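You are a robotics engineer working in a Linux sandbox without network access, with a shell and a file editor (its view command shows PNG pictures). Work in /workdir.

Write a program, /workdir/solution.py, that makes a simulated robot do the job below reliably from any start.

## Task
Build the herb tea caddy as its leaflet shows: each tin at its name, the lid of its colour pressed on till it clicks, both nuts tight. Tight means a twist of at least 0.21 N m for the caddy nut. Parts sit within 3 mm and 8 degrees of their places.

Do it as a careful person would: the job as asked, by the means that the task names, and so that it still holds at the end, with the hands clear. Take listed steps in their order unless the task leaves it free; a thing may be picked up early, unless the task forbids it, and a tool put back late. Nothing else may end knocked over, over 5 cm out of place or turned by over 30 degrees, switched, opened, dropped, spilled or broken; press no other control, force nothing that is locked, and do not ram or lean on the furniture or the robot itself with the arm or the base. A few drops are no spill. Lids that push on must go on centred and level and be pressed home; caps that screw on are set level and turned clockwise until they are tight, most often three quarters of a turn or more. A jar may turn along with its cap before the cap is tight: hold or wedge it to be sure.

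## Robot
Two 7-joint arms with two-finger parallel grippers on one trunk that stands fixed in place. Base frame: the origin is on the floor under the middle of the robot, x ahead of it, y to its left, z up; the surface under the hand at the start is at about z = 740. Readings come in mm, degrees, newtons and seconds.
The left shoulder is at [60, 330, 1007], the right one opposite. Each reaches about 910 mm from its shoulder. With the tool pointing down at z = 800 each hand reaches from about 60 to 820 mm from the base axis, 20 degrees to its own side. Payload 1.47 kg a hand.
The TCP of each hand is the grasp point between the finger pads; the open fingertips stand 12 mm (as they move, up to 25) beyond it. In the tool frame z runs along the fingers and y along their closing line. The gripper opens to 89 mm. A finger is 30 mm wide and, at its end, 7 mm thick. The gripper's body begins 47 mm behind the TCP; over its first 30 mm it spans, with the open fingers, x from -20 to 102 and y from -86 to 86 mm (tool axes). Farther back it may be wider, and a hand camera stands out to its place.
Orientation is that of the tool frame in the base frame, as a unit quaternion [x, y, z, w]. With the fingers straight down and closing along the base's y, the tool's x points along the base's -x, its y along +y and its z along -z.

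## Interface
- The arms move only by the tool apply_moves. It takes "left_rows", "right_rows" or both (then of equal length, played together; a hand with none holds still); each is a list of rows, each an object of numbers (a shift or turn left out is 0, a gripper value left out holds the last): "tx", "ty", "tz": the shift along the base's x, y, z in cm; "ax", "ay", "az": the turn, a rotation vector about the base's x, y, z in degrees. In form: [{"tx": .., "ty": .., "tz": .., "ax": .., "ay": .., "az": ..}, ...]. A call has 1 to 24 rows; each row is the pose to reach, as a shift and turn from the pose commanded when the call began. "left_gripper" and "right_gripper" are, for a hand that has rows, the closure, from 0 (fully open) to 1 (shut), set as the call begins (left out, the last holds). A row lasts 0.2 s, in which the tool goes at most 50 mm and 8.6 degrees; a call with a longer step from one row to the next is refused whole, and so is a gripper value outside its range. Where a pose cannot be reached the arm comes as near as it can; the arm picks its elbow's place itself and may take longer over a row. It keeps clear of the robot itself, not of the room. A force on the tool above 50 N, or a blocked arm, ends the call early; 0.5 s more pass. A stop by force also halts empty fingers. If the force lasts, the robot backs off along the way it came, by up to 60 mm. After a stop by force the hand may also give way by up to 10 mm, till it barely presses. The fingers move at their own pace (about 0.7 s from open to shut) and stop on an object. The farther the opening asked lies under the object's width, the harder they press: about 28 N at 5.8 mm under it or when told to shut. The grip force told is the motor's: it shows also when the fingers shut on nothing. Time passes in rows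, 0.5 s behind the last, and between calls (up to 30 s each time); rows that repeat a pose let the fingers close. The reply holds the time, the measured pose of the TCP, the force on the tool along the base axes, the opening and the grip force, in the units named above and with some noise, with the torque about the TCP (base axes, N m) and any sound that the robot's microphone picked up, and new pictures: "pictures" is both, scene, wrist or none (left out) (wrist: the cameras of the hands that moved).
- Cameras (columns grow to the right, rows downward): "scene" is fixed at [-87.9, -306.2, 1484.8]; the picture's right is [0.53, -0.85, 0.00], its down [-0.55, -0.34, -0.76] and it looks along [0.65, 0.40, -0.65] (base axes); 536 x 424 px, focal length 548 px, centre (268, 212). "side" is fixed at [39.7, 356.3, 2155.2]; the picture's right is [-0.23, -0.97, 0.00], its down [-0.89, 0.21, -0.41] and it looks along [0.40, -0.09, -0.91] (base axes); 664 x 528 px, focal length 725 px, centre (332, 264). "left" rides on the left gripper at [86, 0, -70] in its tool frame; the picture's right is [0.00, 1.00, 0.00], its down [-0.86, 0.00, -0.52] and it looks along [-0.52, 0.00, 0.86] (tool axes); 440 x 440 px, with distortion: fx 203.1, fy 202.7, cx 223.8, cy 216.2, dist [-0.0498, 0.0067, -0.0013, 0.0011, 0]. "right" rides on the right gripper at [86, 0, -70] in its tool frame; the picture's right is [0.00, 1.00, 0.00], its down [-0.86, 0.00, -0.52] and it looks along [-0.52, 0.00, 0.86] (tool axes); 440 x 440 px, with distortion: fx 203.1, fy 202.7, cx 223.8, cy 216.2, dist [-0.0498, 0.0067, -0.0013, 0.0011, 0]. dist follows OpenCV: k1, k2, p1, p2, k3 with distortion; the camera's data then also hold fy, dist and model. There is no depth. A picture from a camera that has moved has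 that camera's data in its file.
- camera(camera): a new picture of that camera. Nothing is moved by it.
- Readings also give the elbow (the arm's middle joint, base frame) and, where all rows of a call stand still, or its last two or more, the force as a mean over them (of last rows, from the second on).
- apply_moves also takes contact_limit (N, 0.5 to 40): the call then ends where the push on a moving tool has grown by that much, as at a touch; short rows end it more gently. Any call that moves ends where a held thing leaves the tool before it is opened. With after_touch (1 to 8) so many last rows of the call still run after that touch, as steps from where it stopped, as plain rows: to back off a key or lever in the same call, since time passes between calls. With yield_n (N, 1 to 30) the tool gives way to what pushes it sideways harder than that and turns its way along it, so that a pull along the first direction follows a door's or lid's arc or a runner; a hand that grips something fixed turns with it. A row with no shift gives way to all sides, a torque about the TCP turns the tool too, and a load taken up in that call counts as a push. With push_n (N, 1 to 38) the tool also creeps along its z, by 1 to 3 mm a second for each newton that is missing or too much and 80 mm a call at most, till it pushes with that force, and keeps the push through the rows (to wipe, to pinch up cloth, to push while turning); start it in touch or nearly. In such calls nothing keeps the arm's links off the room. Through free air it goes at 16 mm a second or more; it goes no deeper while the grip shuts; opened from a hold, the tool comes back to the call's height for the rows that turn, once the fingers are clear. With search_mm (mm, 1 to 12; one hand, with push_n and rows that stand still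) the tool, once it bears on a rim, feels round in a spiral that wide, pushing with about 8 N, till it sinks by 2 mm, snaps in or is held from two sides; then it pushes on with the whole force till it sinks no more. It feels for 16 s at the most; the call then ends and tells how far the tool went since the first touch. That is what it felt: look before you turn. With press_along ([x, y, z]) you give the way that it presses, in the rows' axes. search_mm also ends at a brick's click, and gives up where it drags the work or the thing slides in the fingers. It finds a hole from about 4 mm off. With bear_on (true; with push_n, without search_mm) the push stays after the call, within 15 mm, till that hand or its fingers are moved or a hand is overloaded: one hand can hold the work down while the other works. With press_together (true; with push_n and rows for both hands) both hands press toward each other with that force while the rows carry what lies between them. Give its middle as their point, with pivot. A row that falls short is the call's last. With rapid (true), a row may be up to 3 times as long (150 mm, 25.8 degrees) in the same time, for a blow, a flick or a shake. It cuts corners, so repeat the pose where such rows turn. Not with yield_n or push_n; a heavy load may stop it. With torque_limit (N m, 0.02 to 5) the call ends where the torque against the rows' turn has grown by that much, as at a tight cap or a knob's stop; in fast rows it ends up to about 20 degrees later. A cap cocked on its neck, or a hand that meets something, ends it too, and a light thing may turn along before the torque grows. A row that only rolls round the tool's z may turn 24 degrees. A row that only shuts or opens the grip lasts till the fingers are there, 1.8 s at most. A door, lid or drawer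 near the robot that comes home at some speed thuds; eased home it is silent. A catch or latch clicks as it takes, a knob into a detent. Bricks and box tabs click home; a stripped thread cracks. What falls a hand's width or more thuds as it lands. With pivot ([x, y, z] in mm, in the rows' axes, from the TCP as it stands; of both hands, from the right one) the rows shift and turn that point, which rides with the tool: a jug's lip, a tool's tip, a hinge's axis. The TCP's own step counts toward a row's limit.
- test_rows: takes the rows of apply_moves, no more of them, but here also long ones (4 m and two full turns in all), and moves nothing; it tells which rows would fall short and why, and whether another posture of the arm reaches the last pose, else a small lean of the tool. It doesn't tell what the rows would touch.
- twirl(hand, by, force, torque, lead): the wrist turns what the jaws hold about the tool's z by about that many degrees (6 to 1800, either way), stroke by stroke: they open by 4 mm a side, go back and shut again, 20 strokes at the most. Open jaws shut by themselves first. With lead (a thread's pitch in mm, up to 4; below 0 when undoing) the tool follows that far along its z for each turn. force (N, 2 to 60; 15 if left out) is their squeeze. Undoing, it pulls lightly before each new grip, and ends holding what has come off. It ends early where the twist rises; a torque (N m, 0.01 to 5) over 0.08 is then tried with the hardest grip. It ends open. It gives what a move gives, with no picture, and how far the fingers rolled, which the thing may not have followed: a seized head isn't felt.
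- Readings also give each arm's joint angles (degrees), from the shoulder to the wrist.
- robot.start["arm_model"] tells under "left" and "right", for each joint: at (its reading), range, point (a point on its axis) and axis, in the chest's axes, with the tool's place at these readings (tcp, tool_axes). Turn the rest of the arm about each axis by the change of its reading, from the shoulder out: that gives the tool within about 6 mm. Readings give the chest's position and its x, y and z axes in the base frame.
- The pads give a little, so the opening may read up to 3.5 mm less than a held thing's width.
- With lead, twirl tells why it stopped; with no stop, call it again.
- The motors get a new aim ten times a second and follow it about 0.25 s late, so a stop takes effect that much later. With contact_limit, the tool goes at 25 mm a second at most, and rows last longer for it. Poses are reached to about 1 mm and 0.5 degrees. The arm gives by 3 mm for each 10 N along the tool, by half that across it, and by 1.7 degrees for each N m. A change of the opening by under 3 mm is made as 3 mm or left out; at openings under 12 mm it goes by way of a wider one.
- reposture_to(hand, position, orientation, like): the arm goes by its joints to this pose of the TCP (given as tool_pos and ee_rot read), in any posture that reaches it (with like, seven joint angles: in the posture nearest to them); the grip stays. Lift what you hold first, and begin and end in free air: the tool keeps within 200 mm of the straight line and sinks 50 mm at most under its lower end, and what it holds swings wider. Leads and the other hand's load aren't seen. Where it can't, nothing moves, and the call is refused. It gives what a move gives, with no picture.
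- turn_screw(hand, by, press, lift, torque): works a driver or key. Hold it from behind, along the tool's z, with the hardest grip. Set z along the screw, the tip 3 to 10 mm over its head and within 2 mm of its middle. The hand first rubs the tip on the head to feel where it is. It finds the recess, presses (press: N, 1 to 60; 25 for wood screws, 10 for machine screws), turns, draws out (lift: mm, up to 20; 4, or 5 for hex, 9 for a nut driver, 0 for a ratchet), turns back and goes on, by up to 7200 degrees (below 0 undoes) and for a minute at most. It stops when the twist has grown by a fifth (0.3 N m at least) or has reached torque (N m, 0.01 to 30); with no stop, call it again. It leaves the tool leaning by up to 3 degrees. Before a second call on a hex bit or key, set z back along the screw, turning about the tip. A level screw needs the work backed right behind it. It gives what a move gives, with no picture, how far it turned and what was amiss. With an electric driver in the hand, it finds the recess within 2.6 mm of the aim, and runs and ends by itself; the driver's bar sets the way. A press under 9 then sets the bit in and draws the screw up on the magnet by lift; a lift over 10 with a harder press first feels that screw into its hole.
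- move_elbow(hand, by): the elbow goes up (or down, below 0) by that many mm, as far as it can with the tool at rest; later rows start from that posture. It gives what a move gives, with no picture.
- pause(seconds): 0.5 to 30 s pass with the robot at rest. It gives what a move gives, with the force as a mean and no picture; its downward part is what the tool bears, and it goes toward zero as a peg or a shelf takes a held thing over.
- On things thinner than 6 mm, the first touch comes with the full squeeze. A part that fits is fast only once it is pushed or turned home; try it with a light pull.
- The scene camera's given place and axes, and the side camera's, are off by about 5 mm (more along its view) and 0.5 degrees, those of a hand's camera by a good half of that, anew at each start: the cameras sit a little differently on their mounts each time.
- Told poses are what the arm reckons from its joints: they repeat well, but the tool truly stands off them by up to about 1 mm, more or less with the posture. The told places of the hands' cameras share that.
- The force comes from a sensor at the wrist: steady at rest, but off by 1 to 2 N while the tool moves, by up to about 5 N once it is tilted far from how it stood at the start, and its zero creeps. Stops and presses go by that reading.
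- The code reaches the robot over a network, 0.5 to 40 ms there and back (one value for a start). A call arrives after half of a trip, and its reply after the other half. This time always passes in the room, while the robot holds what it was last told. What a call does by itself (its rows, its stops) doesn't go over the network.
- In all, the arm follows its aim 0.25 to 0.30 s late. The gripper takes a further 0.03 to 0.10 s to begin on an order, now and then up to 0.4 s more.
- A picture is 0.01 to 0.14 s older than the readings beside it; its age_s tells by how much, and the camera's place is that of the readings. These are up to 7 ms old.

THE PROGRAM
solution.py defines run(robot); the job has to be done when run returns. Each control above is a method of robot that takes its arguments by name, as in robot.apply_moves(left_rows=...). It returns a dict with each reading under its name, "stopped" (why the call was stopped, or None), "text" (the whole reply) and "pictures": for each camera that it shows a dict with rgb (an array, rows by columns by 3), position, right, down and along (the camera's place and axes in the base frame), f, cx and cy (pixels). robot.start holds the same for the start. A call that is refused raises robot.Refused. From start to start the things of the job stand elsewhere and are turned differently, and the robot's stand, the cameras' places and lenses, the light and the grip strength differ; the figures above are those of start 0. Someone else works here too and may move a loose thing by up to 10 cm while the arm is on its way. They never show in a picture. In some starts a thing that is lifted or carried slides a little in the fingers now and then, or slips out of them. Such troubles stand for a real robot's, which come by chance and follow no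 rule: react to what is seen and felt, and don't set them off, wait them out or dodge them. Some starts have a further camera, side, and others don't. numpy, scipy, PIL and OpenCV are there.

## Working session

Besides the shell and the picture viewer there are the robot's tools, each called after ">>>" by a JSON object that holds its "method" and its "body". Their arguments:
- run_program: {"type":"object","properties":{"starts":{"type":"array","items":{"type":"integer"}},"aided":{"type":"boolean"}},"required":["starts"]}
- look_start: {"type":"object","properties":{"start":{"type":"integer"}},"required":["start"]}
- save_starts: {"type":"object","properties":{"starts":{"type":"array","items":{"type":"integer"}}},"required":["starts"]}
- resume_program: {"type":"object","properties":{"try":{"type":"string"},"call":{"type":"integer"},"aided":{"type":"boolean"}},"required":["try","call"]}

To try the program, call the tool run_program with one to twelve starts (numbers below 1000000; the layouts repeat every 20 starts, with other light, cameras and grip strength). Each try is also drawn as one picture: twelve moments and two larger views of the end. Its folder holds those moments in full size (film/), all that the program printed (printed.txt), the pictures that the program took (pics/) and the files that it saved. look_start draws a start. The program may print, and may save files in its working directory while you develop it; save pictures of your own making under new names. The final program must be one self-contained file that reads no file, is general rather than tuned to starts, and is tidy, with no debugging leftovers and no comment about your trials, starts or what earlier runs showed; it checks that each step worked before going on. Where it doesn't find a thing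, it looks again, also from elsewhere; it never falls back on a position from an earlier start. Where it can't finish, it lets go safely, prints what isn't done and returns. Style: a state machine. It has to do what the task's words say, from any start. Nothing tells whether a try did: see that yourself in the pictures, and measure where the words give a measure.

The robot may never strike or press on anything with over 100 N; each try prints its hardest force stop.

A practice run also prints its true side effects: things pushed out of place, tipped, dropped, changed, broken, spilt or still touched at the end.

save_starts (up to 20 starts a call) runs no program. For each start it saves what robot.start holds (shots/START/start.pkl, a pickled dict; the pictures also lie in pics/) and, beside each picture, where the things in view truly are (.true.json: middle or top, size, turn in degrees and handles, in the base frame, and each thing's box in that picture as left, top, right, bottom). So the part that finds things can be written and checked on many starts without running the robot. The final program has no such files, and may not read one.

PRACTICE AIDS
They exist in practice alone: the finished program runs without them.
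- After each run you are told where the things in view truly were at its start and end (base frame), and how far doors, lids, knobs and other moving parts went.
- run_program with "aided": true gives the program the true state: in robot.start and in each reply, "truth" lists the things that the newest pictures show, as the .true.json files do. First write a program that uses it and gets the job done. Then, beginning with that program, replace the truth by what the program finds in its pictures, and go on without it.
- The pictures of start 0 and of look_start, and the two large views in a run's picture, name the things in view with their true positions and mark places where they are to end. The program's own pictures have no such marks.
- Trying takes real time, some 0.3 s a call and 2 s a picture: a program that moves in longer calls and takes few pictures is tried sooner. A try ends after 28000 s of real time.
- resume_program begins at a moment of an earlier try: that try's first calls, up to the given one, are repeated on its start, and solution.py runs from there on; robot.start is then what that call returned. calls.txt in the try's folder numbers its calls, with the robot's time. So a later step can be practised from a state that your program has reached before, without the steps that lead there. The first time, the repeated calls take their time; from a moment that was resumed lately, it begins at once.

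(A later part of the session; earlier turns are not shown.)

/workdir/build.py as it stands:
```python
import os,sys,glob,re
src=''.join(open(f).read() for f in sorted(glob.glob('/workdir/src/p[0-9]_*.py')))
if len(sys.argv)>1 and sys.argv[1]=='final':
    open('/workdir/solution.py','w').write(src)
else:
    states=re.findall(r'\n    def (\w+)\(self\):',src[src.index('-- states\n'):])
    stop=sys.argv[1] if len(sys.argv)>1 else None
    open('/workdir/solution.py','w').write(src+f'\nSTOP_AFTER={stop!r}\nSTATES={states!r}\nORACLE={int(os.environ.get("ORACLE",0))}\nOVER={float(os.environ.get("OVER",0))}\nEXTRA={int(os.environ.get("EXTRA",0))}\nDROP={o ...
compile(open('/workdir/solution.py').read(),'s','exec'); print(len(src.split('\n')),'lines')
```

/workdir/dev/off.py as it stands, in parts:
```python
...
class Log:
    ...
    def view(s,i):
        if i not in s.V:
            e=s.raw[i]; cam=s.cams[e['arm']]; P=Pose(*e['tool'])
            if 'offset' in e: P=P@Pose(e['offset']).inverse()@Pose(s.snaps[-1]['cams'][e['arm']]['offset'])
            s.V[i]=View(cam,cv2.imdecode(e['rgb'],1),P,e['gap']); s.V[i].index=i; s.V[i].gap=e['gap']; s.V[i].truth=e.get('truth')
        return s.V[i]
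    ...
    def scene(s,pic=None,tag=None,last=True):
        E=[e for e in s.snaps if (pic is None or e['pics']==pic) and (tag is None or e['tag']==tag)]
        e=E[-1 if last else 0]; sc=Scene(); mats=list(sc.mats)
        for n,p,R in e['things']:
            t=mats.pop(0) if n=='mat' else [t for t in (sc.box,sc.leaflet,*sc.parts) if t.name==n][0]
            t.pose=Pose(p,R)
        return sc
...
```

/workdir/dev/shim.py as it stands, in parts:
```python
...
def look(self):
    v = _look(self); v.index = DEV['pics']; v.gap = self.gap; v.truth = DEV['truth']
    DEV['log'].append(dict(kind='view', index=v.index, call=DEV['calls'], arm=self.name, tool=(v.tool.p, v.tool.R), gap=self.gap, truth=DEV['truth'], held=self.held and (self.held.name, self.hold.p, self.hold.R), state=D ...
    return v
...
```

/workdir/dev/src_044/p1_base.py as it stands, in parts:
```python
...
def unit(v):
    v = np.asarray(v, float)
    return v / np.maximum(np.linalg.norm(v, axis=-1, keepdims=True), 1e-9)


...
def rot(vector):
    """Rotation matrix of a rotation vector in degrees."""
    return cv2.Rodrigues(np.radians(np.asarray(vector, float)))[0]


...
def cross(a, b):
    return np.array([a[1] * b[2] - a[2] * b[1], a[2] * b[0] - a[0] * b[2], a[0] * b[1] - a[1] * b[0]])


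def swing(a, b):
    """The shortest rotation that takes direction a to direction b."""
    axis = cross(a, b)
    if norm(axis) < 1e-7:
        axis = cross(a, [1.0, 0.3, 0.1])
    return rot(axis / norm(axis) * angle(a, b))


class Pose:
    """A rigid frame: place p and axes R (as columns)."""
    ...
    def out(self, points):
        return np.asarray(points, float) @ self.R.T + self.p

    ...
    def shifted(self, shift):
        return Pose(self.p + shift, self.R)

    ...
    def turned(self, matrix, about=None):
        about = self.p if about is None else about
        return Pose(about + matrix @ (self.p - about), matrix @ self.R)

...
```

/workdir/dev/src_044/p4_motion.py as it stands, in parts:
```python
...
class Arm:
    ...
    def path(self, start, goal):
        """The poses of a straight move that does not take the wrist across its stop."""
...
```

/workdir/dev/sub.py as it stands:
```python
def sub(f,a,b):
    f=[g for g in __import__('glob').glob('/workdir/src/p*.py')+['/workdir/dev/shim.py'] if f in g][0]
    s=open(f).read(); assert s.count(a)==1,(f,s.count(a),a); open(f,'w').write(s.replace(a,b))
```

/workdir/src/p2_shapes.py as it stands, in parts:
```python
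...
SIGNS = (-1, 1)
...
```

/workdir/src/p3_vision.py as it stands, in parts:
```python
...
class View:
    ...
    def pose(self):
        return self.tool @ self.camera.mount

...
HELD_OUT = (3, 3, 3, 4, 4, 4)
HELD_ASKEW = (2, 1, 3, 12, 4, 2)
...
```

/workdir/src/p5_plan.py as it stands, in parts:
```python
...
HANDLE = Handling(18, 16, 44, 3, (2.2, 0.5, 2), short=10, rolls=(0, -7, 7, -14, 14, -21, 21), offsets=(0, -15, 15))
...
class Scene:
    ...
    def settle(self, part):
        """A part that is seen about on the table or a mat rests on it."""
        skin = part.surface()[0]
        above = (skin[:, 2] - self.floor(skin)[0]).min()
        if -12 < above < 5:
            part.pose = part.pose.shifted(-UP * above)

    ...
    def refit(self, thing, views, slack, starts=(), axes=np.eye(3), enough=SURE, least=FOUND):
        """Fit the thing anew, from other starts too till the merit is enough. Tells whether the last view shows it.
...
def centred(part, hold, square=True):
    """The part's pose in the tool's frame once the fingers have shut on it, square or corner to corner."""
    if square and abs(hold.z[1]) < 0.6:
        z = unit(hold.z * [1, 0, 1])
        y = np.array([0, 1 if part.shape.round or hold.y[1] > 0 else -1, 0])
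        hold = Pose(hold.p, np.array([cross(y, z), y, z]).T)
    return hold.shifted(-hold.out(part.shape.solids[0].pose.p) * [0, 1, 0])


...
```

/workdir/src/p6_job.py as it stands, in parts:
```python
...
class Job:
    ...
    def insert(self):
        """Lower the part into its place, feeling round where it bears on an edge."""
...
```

```bash
cd /workdir && sed -n 1,330p src/p6_job.py
```

```text
# ---------------------------------------------------------------- the job

# Where the cameras stand for a look over the table, as the left arm takes them; mirrored for the right.
LOOKOUTS = {"left": ((500, 570, 1080), (660, 580, 1110), (540, 420, 1100), (640, 280, 1130),
                     (480, 230, 1080), (560, 80, 1110)),
            "right": ((470, -10, 1080), (660, -30, 1130), (560, -140, 1080), (680, -230, 1110),
                      (470, -280, 1080))}
MOST_TROUBLES = 8
HARDEST_PRESS = 45.0
TIGHT = 0.3
MOST_STROKES = 60


def axis_offset(yielded, middle):
    """Where a nut's axis lies from the tool's middle pose, given how the hand has yielded after a stroke."""
    before, after = (middle.turned(spin(s * STROKE)).x[:2] for s in (1, -1))
    offset = np.linalg.solve(np.eye(2) - np.outer(after, before), yielded[:2])
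    return np.append(offset, 0) / max(1.0, norm(offset) / 2)


class Job:
    """The state machine. Each state does one step, checks it and returns the next state."""

    def __init__(self, robot):
        self.link = Link(robot)
        self.left, self.right = Arm(self.link, "left"), Arm(self.link, "right")
        self.scene = Scene()
        self.planner = Planner(self.scene, self.left, self.right)
        self.arm, self.part, self.plan = self.left, self.scene.parts[0], None
        self.turn, self.middle = 0, None
        self.surveyed = self.inspected = self.lost = False
        self.last_seen = None
        self.visits = collections.Counter()

    def run(self, state):
        while state:
            self.visits[self.part, state.__name__] += 1
            try:
                if state == self.pick and self.visits[self.part, "pick"] > MOST_TROUBLES + 3:
                    raise Trouble("it has been taken up too often")
                state = state()
            except Trouble as trouble:
                print(f"{self.part.name}: {trouble}")
                self.part.troubles += 1
                self.lost = isinstance(trouble, Lost)
                if self.part.troubles > MOST_TROUBLES + 2:
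                    break
                state = self.recover if self.part.troubles <= MOST_TROUBLES else self.give_up
        missing = [part.name for part in self.scene.parts if not part.done]
        print("Not done: " + ", ".join(missing) if missing else "The caddy is built.")

    # ------------------------------------------------------------ moves and looks that states share

    @property
    def other(self):
        return self.right if self.arm is self.left else self.left

    def go(self, goal, gap=None):
        """Go to the goal by a clear way."""
        arm = self.arm
        arm.play(self.scene.route(arm, goal, max(arm.gap, gap or 0)), gap, free=True)
        if arm.pose.apart(goal) > 3:
            arm.move(goal)

    def park(self):
        self.go(self.arm.posed(np.array([300.0, 520.0 * self.arm.side, 1060.0]), -UP, 180))

    def travel(self, goal, gap=None):
        """Go to the goal in a posture that is fit for work there."""
        if self.arm.cramped:
            self.park()
            self.arm.unfold()
        self.go(goal, gap)

    def use(self, arm):
        """Go on with this arm. The other one is parked, unless it holds out a part."""
        if arm is not self.arm:
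            other = self.arm
            if not other.held:
                self.scene.hands = [hand(arm.pose, arm.gap)] if arm.held else []
                self.park()
            self.scene.hands = [hand(other.pose, other.gap)] if other.held else []
            self.arm = arm

    def look_at(self, point, height, twist, back=0):
        """A view from about that height, with the tool pointing at the point or standing so far back from it."""
        arm = self.arm
        for lean in range(0, 41, 8):
            way = arm.leaning(point, lean)
            tool = arm.posed(point - way * height, way, twist) @ Pose((back, 0, 0))
            if arm.slack(tool) > 0:
                break
        self.travel(arm.drawn_in(tool), None if arm.held else FULL_GAP)
        return arm.look()

    def look_over_table(self, shift=(0, 0, 0)):
        views = {}
        for arm in (self.right, self.left):
            self.use(arm)
            self.park()
            for lens in np.add(LOOKOUTS[arm.name], shift):
                tool = arm.posed(lens, arm.leaning(lens, 31), 180)
                self.go(arm.drawn_in(tool.shifted(-tool.R @ arm.camera.mount.p)), FULL_GAP)
                views.setdefault(arm, []).append(arm.look())
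            if not self.surveyed:
                arm.camera.take_balance([view.rgb for view in views[arm]])
        return views[self.right] + views[self.left]

    def follow_box(self, view):
        """Keep track of the box. Tells whether it was still about where it had been."""
        scene = self.scene
        if scene.track_box([view]):
            return True
        print("The box is not where it was.")
        centre = scene.box.pose.p
        seats = [part for part in scene.parts if part.seat]
        for height in (230, 300):
            views = [self.look_at(centre, height, twist) for twist in (80, 180, 280)]
            for part in seats:
                part.pose = None
            found = scene.find(scene.box, views, around(centre, 300))
            scene.carry_along()
            if found and scene.track_box(views):
                return False
        raise Trouble("the box is not to be seen")

    def off_centre(self, part):
        """Whether it is worth while to slide this tin or lid toward the middle of its cell."""
        return norm((part.seat.p - part.place.p) * LEVEL) > 1.7 and self.visits[part, "centre"] < 3

    def goal(self):
        """The tool's pose with the held part in its place."""
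        target = self.plan.spot or self.scene.target(self.part).turned(spin(self.turn))
        return self.scene.placing(self.part, self.arm.hold, target)

    def sight(self, view):
        """Correct the loose part's pose by a new view. Tells whether it shows there."""
        part, scene = self.part, self.scene
        if self.other.held:
            return scene.refit(part, [view], HELD_OUT)
        if len(part.views) > 2:
            may_lean = part.disturbed or part.handling in (TIN, LID) and part.tilt < 45
            scene.refit(part, part.views + [view], LOOSE if may_lean else RESTING)
        scene.settle(part)
        before = part.pose
        starts = [before.shifted(spin(a)[:, 0] * 7) for a in range(0, 360, 60)]
        if not scene.refit(part, [view], SLIDING, starts, least=FOUND if part.shape.round else LIKELY):
            return False
        part.views = part.views + [view] if part.views and norm(part.pose.p - before.p) < 3 else []
        return True

    def let_go(self, gap, back):
        arm = self.arm
        arm.held = None
        arm.grip(gap)
        arm.withdraw(-arm.pose.z, back)

    def back_off(self):
        """Open the fingers if they press, and draw the hand up clear of all things."""
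        arm = self.arm
        if arm.reading("finger_force") > 12:
            arm.grip(min(FULL_GAP, arm.gap + 8))
        back = APPROACH if self.scene.hands else max(0, TABLE + 120 - hand(arm.pose, arm.gap).bottom)
        arm.move(arm.drawn_in(arm.aim.shifted(-arm.pose.z * back)))

    def take_seat(self):
        part = self.part
        seat = self.scene.box.pose.inverse() @ part.pose
        part.seat = Pose(seat.p, spin(heading(seat.x))).at_height(part.place.p[2])
        self.scene.carry_along()

    def fingertips_over(self, top):
        """Bring the shut fingers over this point. Gives the tool's pose with their tips on it."""
        arm = self.arm
        tool = Pose(top + UP * tip_length(0), downward(heading(-arm.pose.x)))
        arm.move(tool.shifted(UP * 25), 0)
        arm.grip(0)
        return tool

    def straddle(self):
        """Bring the open fingers round a round part that sits in the box. Gives the tool's pose."""
        arm, part = self.arm, self.part
        grip = top_grip(part, 0)
        turn = self.planner.setting(arm, part, grip.inverse(), part.pose)[1]
        if turn is None:
            raise Trouble("there is no room for the fingers")
        self.travel((part.pose.turned(spin(turn)) @ grip).shifted(UP * 40), part.shape.width + part.handling.release)
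        if not self.follow_box(arm.look()):
            raise Trouble("the box has been moved")
        tool = part.pose.turned(spin(turn)) @ grip
        arm.move(tool.shifted(UP * 30))
        if arm.feel(tool, 4, 4):
            raise Trouble("the fingers met something on the way down")
        return tool

    def feel_round(self, goal):
        """Bear down on the edge that has caught the part, and go round in a spiral. Tells whether it sank."""
        arm, (reach, turn, push) = self.arm, self.part.handling.wiggle
        sunk = arm.pose.p[2] - 2.5
        arm.bear_down([goal] * 2, push)
        if self.part.handling is NUT:
            if arm.pose.p[2] > sunk:
                arm.bear_down([arm.aim] * 2, 8, search_mm=reach)
            return arm.pose.p[2] < sunk
        for steps in np.arange(1, 43).reshape(-1, 7):
            if arm.pose.p[2] > sunk:
                arm.bear_down([goal.turned(spin(turn * (k / 42) ** 0.5 * math.sin(0.6 * k)))
                               .shifted(spin(52 * k)[:, 0] * reach * (k / 42) ** 0.7) for k in steps], push)
        return arm.pose.p[2] < sunk

    # ------------------------------------------------------------ states

    def survey(self):
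        """Find all things, and find out how the cameras sit on the hands."""
        scene = self.scene
        views = self.look_over_table((0, 15 * self.part.troubles, 10 * self.part.troubles))
        scene.outline = Mosaic(views, [], (AREA[0], np.maximum(AREA[1], BACK_AREA[1])), 3.0).table_outline()
        if scene.outline is None or not scene.find(scene.box, views):
            raise Trouble("the box is not to be seen")
        scene.find(scene.leaflet, views, BACK_AREA)
        close = [self.look_at(scene.box.pose.p, 125, twist) for twist in (180, 290, 60)]
        own = [view for view in views if view.camera is self.left.camera] + close
        scene.stand_box()
        calibrate(self.left.camera, [scene.box], own, SLIDING)
        lids = [lid for lid in scene.of_kind(LID) if scene.find(lid, views)]
        calibrate(self.right.camera, [scene.box] + lids, views + close, LOOSE)
        scene.track_box(own)
        scene.find(scene.leaflet, views, BACK_AREA)
        for lid in lids:
            lid.pose = None
        for thing in scene.of_kind(LID) + scene.of_kind(TIN, HANDLE, LONG_DIVIDER, CROSS_DIVIDER, NUT) + scene.mats:
            scene.find(thing, views + close)
        scene.stands = [Thing("stands", stands_shape(part.shape.solids[0].half[0]), part.pose)
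                        for part in scene.of_kind(LONG_DIVIDER, CROSS_DIVIDER) if part.pose]
        self.surveyed = True
        return self.choose

    def choose(self):
        """Take up the leaflet's next part."""
        if not self.scene.next_part:
            return self.finish
        self.part = self.scene.next_part
        if not self.planner.box_in_reach(self.scene.box.pose):
            return self.fetch_box
        if self.part.handling is HANDLE and not self.inspected:
            return self.inspect
        if self.part.handling is NUT and self.part.seat:
            return self.regain
        return self.locate if self.part.pose else self.search

    def fetch_box(self):
        """Slide the box within reach by its nearer lug."""
        self.use(self.left)
        scene, arm = self.scene, self.arm
        grips = [Pose((s * 121, 0, tip_length(35) - 12), downward(yaw)) for s in SIGNS for yaw in (0, 180)]
        goal = self.planner.box_shift()
        grip = min(grips, key=lambda g: strain(arm, scene.box.pose @ g) + strain(arm, goal @ g))
        self.travel((scene.box.pose @ grip).shifted(UP * APPROACH), 60)
        if self.follow_box(arm.look()):
            tool = scene.box.pose @ grip
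            if arm.feel(tool, 4, 4):
                raise Trouble("the fingers met something at the box")
            arm.grip(0)
            if abs(arm.gap - 35) > 5:
                raise Trouble("the fingers missed the box")
            arm.feel(goal @ grip, 25, 4)
            scene.box.pose = scene.box.pose.turned(spin(heading(arm.pose.x) - heading(tool.x)), tool.p)
            scene.box.pose = scene.box.pose.shifted((arm.pose.p - tool.p) * LEVEL)
            scene.carry_along()
            arm.grip(60)
            arm.withdraw(UP, APPROACH)
            self.follow_box(self.look_at(scene.box.pose.p, 125, arm.twist(arm.pose)))
        if not self.planner.box_in_reach(scene.box.pose):
            raise Trouble("the box is still out of reach")
        return self.choose

    def search(self):
        """Look for the part round where it last was, then all over the table. If it is far off, look again there."""
        scene, part = self.scene, self.part
        centre = self.last_seen = part.middle * LEVEL + UP * (TABLE + 20) if part.pose else self.last_seen
        part.pose, part.seat, part.disturbed, views = None, None, part.troubles > 0, []
        if centre is not None:
            self.use(min((self.left, self.right), key=lambda arm: norm(centre - arm.shoulder)))
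            views = [self.look_at(centre, 200, twist, 50) for twist in (70, 180, 290)]
            scene.track_box(views)
            scene.find_near(part, views, centre)
        if not part.pose:
            self.last_seen = None
            views += self.look_over_table((0, -20 * part.troubles, 10 * part.troubles))
            if not scene.find(part, views, AREA, part.disturbed):
                raise Trouble("it is not to be seen")
        far = centre is None or norm((part.middle - centre) * LEVEL) > 130
        return self.search if far and self.visits[part, "search"] <= 2 * part.troubles else self.locate

    def locate(self):
        """Look at the part from close by and settle how to take it."""
        part = self.part
        for _ in range(3):
            plan = self.plan = self.planner.plan(part)
            if self.visits[part, "make_room"] < 5 and self.planner.blocker(part, plan):
                return self.make_room
            drags = self.visits[part, "drag"]
            stuck = not plan or part.tilt > 30 and len(part.shunned) > 1 + 3 * drags
            if stuck and drags < 5 and not (self.left.held or self.right.held) and self.planner.drag(part):
                return self.drag
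            if not plan:
                raise Lost("there is no way to take it")
            self.use(plan.arm)
            before, doubtful = part.pose, part.disturbed or part.tilt > 45
            tool = before @ plan.grip
            if part.tilt > 4 and len(part.views) > 2:
                twist = 180 + wrap(self.arm.twist(tool) - 90, 200)
                part.views = part.views + [self.look_at(part.middle, 120, twist)]
            self.travel(tool.shifted(-tool.z * APPROACH), plan.gap)
            view = self.arm.look()
            if not self.sight(view):
                raise Lost("it is not where it was")
            if doubtful and not self.other.held and (part.shape.round or part.tilt > 45):
                self.scene.try_flipped(part, part.views[-2:] or [view])
            if part.pose.apart(before) < 5 and self.arm.reaches(part.pose @ plan.grip):
                return self.pick
        raise Lost("it does not show clearly")

    def make_room(self):
        """Turn to the loose part that stands in the way of the fingers, to set it aside."""
        self.part = self.planner.blocker(self.part, self.plan)
        return self.locate
```

```bash
cd /workdir && sed -n 330,660p src/p6_job.py
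```

```text
    def drag(self):
        """Draw a part that the fingers cannot take into more room, with their shut tips on its top."""
        part, before = self.part, self.part.middle
        arm, tool, shift = self.planner.drag(part)
        self.use(arm)
        self.travel(tool.shifted(-tool.z * APPROACH), FULL_GAP)
        if not self.sight(arm.look()):
            raise Lost("it is not where it was")
        part.shunned.append(tool.shifted(shift))
        tool = tool.shifted(part.middle - before)
        arm.grip(0)
        arm.move(tool.shifted(-tool.z * 25))
        if arm.feel(tool.shifted(tool.z * 12), 2.5):
            arm.bear_down([tool.shifted(shift * share) for share in np.linspace(0, 1, 4 + round(norm(shift) / 5))], 4)
            part.pose = part.pose.shifted(shift)
        arm.withdraw(-tool.z, APPROACH)
        return self.search

    def pick(self):
        """Go down round the part, look once more, shut the fingers and lift."""
        arm, part, plan = self.arm, self.part, self.plan
        tool = part.pose @ plan.grip
        way = [tool.shifted(-tool.z * back) for back in (APPROACH, 55, 40, 40)]
        arm.play(arm.path(arm.aim, way[0]) + way[1:], free=True)
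        if arm.feel(tool, 4, 4) and arm.feel(tool, 4) and norm(arm.pose.p - tool.p) > 2:
            part.shunned.append(tool)
            raise Trouble("the fingers met something on the way down")
        if not self.sight(arm.look()):
            raise Lost("it is not between the fingers")
        tool = part.pose @ plan.grip
        if norm(tool.p - arm.pose.p) > 1.5:
            arm.feel(Pose(tool.p, arm.aim.R), 4)
        hold = arm.pose.inverse() @ part.pose
        askew = min(0.4, abs(hold.z[1]), norm(hold.z[::2]))
        arm.grip(0)
        if not -3 < arm.gap - plan.grip.width < 3 + askew * part.handling.depth:
            part.shunned.append(tool)
            raise Lost(f"the fingers shut to {arm.gap:.0f} mm")
        arm.held, arm.width = part, plan.grip.width
        arm.hold = centred(part, hold, arm.square)
        part.seat, part.views = None, []
        return self.take_over if self.other.held else self.lift

    def lift(self):
        """Raise the part a little, and go on only if nothing comes up with it."""
        arm, part, start = self.arm, self.part, self.arm.aim
        arm.play([start.shifted(UP * 5)] * 2)
        if arm.load[2] < -5:
            arm.play([start] * 2)
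            self.let_go(self.plan.gap, APPROACH)
            part.shunned.append(start)
            raise Trouble("it does not come free")
        arm.withdraw(UP, APPROACH - 5)
        return self.carry

    def carry(self):
        """Settle where the held part goes next."""
        arm, lying = self.arm, by_ends(self.part, self.arm.hold)
        if arm.hold.z[2] > -0.5 and not lying:
            return self.hold_out
        due = arm is self.left and self.part is self.scene.next_part and not lying
        return self.aim if self.plan.spot or due else self.set_aside

    def hold_out(self):
        """Measure how the part sits in the fingers, and hold its top toward the other hand."""
        arm, part = self.arm, self.part
        view = arm.look()
        askew = [part.pose.turned(rot(view.tool.x * s * 12), part.middle) for s in SIGNS if not part.shape.round]
        self.scene.refit(part, [view], HELD_ASKEW if askew else part.handling.held, askew, view.tool.R, enough=1.0)
        arm.hold = view.tool.inverse() @ part.pose
        self.travel(self.planner.meeting(arm, part))
        return self.locate

    def take_over(self):
        """Both hands hold the part. The one that brought it lets go."""
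        taker, self.arm = self.arm, self.other
        self.let_go(self.arm.gap + 16, APPROACH)
        self.use(taker)
        return self.carry

    def aim(self):
        """Hold the part over its place and measure how it sits in the fingers."""
        arm, part, scene = self.arm, self.part, self.scene
        hover = UP * (APPROACH if self.plan.spot else part.handling.hover)
        for _ in range(4):
            if not part.shape.round:
                arm.hold = centred(part, arm.hold, arm.square)
            if not self.plan.spot:
                self.turn = self.planner.setting(arm, part, arm.hold, scene.target(part))[1]
                if self.turn is None:
                    return self.set_aside
            goal = self.goal()
            self.travel(goal.shifted(hover))
            view = arm.look()
            slid = [part.pose.shifted(-UP * d) for d in (3, 6, 9) if part.shape.round]
            scene.refit(part, [view], part.handling.held if arm.square else HELD_ASKEW, slid, view.tool.R, enough=1.0)
            arm.hold = view.tool.inverse() @ part.pose
            if not self.plan.spot:
                if not self.follow_box(view):
                    continue
                if part.tin and scene.refit(part.tin, [view], SLIDING):
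                    part.tin.seat = scene.box.pose.inverse() @ part.tin.pose
            if self.goal().apart(goal) < 5:
                return self.set_down if self.plan.spot else self.insert
        raise Trouble("it does not come to rest over its place")

    def set_aside(self):
        """Choose a spot for a part that cannot be put in as it is held."""
        self.plan.spot = self.planner.spot(self.arm, self.part, self.arm.hold)[1]
        if not self.plan.spot:
            raise Trouble("there is no room to set it down")
        return self.aim

    def set_down(self):
        """Set the part on its spot and let go."""
        arm, part, goal = self.arm, self.part, self.goal()
        arm.move(goal.shifted(UP * 25))
        for _ in range(3):
            if not arm.feel(goal.shifted(-UP * 12), 3) or arm.pose.p[2] < goal.p[2] + 8:
                break
        else:
            part.shunned.append(self.plan.spot)
            raise Trouble("something is in the way on the spot")
        self.let_go(self.plan.gap, APPROACH)
        part.pose = self.plan.spot
        if not self.sight(arm.look()):
            raise Lost("it does not stand where it was set down")
        return self.choose

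    def insert(self):
        """Lower the part into its place, feeling round where it bears on an edge."""
        arm, way, goal = self.arm, self.part.handling, self.goal()
        arm.play([goal.shifted(UP * (way.hover - down)) for down in (0, 6, 12, 12)], free=True)
        for _ in range(5):
            arm.feel(goal.shifted(-UP * 4), way.touch, 2.0)
            if arm.pose.p[2] < goal.p[2] + way.short:
                return self.start_nut if way is NUT else self.release
            if not self.feel_round(goal):
                break
            goal = arm.pose.at_height(goal.p[2])
        raise Trouble("it does not go in")

    def release(self):
        """Let go of the part in its place."""
        part = self.part
        self.take_seat()
        divider = part.handling in (LONG_DIVIDER, CROSS_DIVIDER)
        self.let_go(part.shape.width + part.handling.release, 35 if divider else APPROACH)
        return self.tamp if divider else self.verify

    def tamp(self):
        """Push the divider down till it is flush with the rim."""
        arm, part = self.arm, self.part
        tool = self.fingertips_over(part.pose.p)
        for limit in (4, 8, 15):
            arm.feel(tool.shifted(-UP * 8), limit)
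            proud = arm.pose.p[2] - tool.p[2]
            if proud < 2:
                arm.withdraw(UP, APPROACH - 10)
                return self.verify
        part.pose = part.pose.shifted(UP * proud)
        raise Trouble("it does not go down")

    def verify(self):
        """See that the part sits in its place."""
        scene, part = self.scene, self.part
        self.arm.grip(FULL_GAP)
        views, least = [self.arm.look()], FOUND if part.handling is TIN else LIKELY
        if not (self.follow_box(views[0]) and scene.refit(part, views, SEATED, least=least)):
            views = [self.look_at(part.pose.p, 100, twist) for twist in (100, 260)]
            if not (self.follow_box(views[-1]) and scene.refit(part, views, SEATED, least=least)):
                raise Trouble("it does not show in its place")
        part.seat, part.views = scene.box.pose.inverse() @ part.pose, []
        if norm((part.seat.p - part.place.p) * LEVEL) > (5.5 if part.handling in (TIN, LID) else 2.5):
            raise Trouble("it sits off its place")
        if part.tin:
            part.tin.seat = part.seat.at_height(part.tin.seat.p[2])
            return self.press
        if part.handling is TIN and self.off_centre(part):
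            return self.centre
        part.done = True
        return self.choose

    def centre(self):
        """Take a tin that stands off the middle of its cell by its top or its lid, and slide it there."""
        arm, part = self.arm, self.part
        tool = self.straddle()
        arm.grip(0)
        arm.feel(tool.shifted((self.scene.box.pose.out(part.place.p) - part.pose.p) * LEVEL), 3, 1.0)
        for moved in filter(None, (part, part.tin)):
            moved.seat = moved.place.at_height(moved.seat.p[2])
        self.scene.carry_along()
        self.let_go(part.shape.width + part.handling.release, APPROACH)
        return self.inspect if part.tin else self.verify

    def press(self):
        """Press the lid home with the shut fingertips."""
        arm, lid = self.arm, self.part
        tool = self.fingertips_over(self.scene.target(lid).p)
        arm.feel(tool.shifted(-UP * 6), 4)
        if abs(arm.pose.p[2] - tool.p[2]) > 3:
            raise Trouble("it does not lie level on its tin")
        snapped = False
        while not snapped and arm.load[2] < HARDEST_PRESS - 2 and arm.pose.p[2] > tool.p[2] - 5:
            arm.play([arm.aim.shifted(-UP * min(2.5, (HARDEST_PRESS - arm.load[2]) / 4))] * 2)
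            snapped = "snap" in self.link.reply["text"]
        arm.move(tool.shifted(UP * 40))
        if not snapped:
            raise Trouble("it does not click")
        lid.seat = lid.seat.at_height(lid.place.p[2] + LID_HOME - LID_SET)
        lid.done = True
        return self.choose

    def inspect(self):
        """Before the handle covers them, see that all tins stand in the middle of their cells."""
        self.use(self.left)
        scene = self.scene
        views = [self.look_at(scene.box.pose.p, 150, twist) for twist in (100, 260)]
        if not self.follow_box(views[-1]):
            return self.choose
        scene.track_box(views)
        for lid in scene.of_kind(LID):
            if scene.refit(lid, views, SEATED):
                lid.seat = scene.box.pose.inverse() @ lid.pose
        for self.part in filter(self.off_centre, scene.of_kind(LID)):
            return self.centre
        self.inspected = True
        return self.choose

    def start_nut(self):
        """Catch the thread by a first turn under a light push."""
        arm, nut = self.arm, self.part
        start = arm.aim
        tool = Pose(nut.pose.p, downward(heading(-start.x)))
        self.take_seat()
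        arm.held = None
        arm.bear_down([start.turned(spin(a), tool.p) for a in np.linspace(0, -STROKE, 7)], 4)
        self.middle = tool.at_height((nut.pose @ top_grip(nut, 0)).p[2])
        return self.tighten

    def regain(self):
        """Go back to a nut that already sits on its stud."""
        self.use(self.left)
        self.middle = self.straddle()
        return self.tighten

    def tighten(self):
        """Screw the nut down in short strokes that keep the fingers clear of the handle.

        It is tight when it withstands the wrist, or has halted the hand several times early in a stroke.
        """
        arm, nut, halts = self.arm, self.part, 0

        def sweep(last, dip, gap, **options):
            first = wrap(heading(arm.aim.x) - heading(self.middle.x))
            turns = np.linspace(first, last, 1 + math.ceil(abs(last - first) / 19 + 0.01))
            poses = [self.middle.turned(spin(a)).shifted(-UP * dip) for a in turns]
            return arm.play([arm.aim] + poses, gap, **options)

        for _ in range(MOST_STROKES):
            sweep(STROKE, 0, nut.shape.width + nut.handling.release, free=True)
            unloaded = arm.reading("wrist_torque")[2]
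            stopped = sweep(-STROKE, 1.0, 0, torque_limit=TIGHT)
            if arm.gap < nut.shape.width - 3:
                nut.seat = None
                raise Trouble("it is not on its stud")
            if arm.gap > nut.shape.width + 3:
                raise Trouble("the fingers meet the handle")
            if stopped or arm.reading("wrist_torque")[2] - unloaded > 0.15:
                halts += wrap(heading(arm.pose.x) - heading(self.middle.x)) > 0
                sweep(STROKE / 2, 0, nut.shape.width + nut.handling.release, free=True)
                if halts > 2 or arm.wrench(TIGHT):
                    return self.release
            else:
                self.middle = self.middle.shifted(0.4 * axis_offset(arm.pose.p - arm.aim.p, self.middle))
        raise Trouble("it does not get tight")

    def recover(self):
        """Get the hands clear after a trouble and go back to a state that looks afresh."""
        part = self.part
        if not self.surveyed:
            return self.survey
        for arm in (self.left, self.right):
            if arm.held and abs(arm.gap - arm.width) > 4:
                arm.held, self.lost = None, True
        if not self.arm.held:
            self.back_off()
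            if self.scene.hands or self.other.held:
                self.use(self.other)
        arm = self.arm
        if arm.held:
            arm.move(arm.drawn_in(arm.aim.shifted(UP * max(0, TABLE + 90 - part.bottom))))
            self.plan.spot = None
            return self.carry if part.troubles % 2 or arm.hold.z[2] > -0.5 else self.set_aside
        if not (part.done or part.handling is NUT):
            part.seat = None
        return self.search if self.lost or not part.pose else self.choose

    def give_up(self):
        """Put down what a hand holds and leave."""
        if self.other.held:
            self.back_off()
            self.use(self.other)
        arm = self.arm
        if arm.held:
            places, yaws, rooms = self.planner.free_ground(arm.held)
            near = np.linalg.norm((places - arm.shoulder) * LEVEL, axis=1) < 660
            best = np.argmax(rooms - 1000 * ~near)
            tool = arm.posed(arm.pose.p, -UP, 180)
            part = arm.held.at(tool @ arm.hold)
            tool = tool.shifted(places[best] - part.middle * LEVEL - UP * part.bottom)
            self.travel(tool.shifted(UP * APPROACH))
            arm.feel(tool.shifted(-UP * 15), 4)
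        self.let_go(min(FULL_GAP, arm.gap + 12), APPROACH)
        return self.finish

    def finish(self):
        self.park()


def run(robot):
    job = Job(robot)
    job.run(job.survey)
```

```bash
cd /workdir && cp -r src dev/src_045 && cat > /tmp/e.py <<'EOF'
import sys
sys.path.insert(0,'dev')
from sub import sub
sub('p5','''    if square and abs(hold.z[1]) < 0.6:
        z = unit(hold.z * [1, 0, 1])
        y = np.array([0, 1 if part.shape.round or hold.y[1] > 0 else -1, 0])
        hold = Pose(hold.p, np.array([cross(y, z), y, z]).T)
    return hold.shifted(-hold.out(part.shape.solids[0].pose.p) * [0, 1, 0])
''','''    body = part.shape.solids[0].pose.p
    if square and abs(hold.z[1]) < 0.6:
        z = unit(hold.z * [1, 0, 1])
        y = np.array([0, 1 if part.shape.round or hold.y[1] > 0 else -1, 0])
        hold = Pose(hold.p, np.array([cross(y, z), y, z]).T)
    elif square and not part.shape.slots:
        hold = hold.turned(swing(hold.z, hold.z * [0, 1, 0]), hold.out(body))
    return hold.shifted(-hold.out(body) * [0, 1, 0])
''')
sub('p6','''        view = arm.look()
        askew = [part.pose.turned(rot(view.tool.x * s * 12), part.middle) for s in SIGNS if not part.shape.round]
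        self.scene.refit(part, [view], HELD_ASKEW if askew else part.handling.held, askew, view.tool.R, enough=1.0)
''','''        view, askew = arm.look(), part.shape.slots or not arm.square
        starts = [part.pose.turned(rot(view.tool.x * s * 12), part.middle) for s in SIGNS if askew]
        self.scene.refit(part, [view], HELD_ASKEW if askew else part.handling.held, starts, view.tool.R, enough=1.0)
''')
sub('p6','''            return scene.refit(part, [view], HELD_OUT)
''','''            rolls = () if part.shape.round else (-6, 6, -12, 12)
            starts = [part.pose.turned(rot(part.pose.x * roll), part.middle) for roll in rolls]
            return scene.refit(part, [view], HELD_OUT, starts, enough=0.6)
''')
sub('p5','''        if -12 < above < 5:
''','''        if -12 < above < 5 and not (part.handling is HANDLE and part.tilt > 30):
''')
EOF
python /tmp/e.py && python build.py && export OMP_NUM_THREADS=1 OPENBLAS_NUM_THREADS=1 && (python dev/sv.py 0 '04[034]*' > /tmp/sv0.txt 2>&1 & python dev/sv.py 1 '04[034]*' > /tmp/sv1.txt 2>&1; wait) ; cat /tmp/sv0.txt /tmp/sv1.txt | cut -c1-220
```

```text
2286 lines
040_start140 [] [ 375. -401.] [1098.  799.] 36s
040_start142 [] [ 426. -500.] [1098.  700.] 35s
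040_start144 ['second nut 4'] [ 375. -350.] [1098.  850.] 34s
040_start146 [] [ 423. -401.] [1098.  799.] 38s
043_start148 ['mat NONE'] [ 375. -452.] [1098.  748.] 33s
043_start151 [] [ 423. -353.] [1098.  850.] 34s
043_start155 [] [ 375. -500.] [1098.  700.] 32s
043_start158 [] [ 372. -299.] [1098.  859.] 36s
044_start200 [] [ 375. -401.] [1098.  802.] 31s
044_start203 [] [ 375. -398.] [1098.  802.] 31s
044_start207 [] [ 426. -299.] [1098.  859.] 32s
044_start216 [] [ 426. -401.] [1098.  799.] 33s
040_start141 [] [ 375. -401.] [1098.  802.] 38s
040_start143 ['second nut 4'] [ 375. -398.] [1098.  799.] 34s
040_start145 [] [ 375. -401.] [1098.  799.] 39s
040_start147 [] [ 423. -299.] [1098.  859.] 34s
043_start149 [] [ 423. -500.] [1098.  700.] 31s
043_start154 ['blue tin 31'] [ 375. -401.] [1098.  802.] 33s
043_start157 [] [ 372. -401.] [1098.  802.] 33s
043_start159 [] [ 375. -401.] [1098.  799.] 35s
044_start201 [] [ 375. -401.] [1098.  799.] 33s
044_start204 [] [ 375. -350.] [1098.  850.] 32s
044_start215 ['first nut 4', 'mat 6'] [ 375. -500.] [1098.  700.] 31s
044_start217 [] [ 375. -398.] [1098.  799.] 32s
```

```bash
cd /workdir && DROP=divider,tin,lid,handle,nut OVER=0.45 python build.py
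```

```text
2286 lines
```

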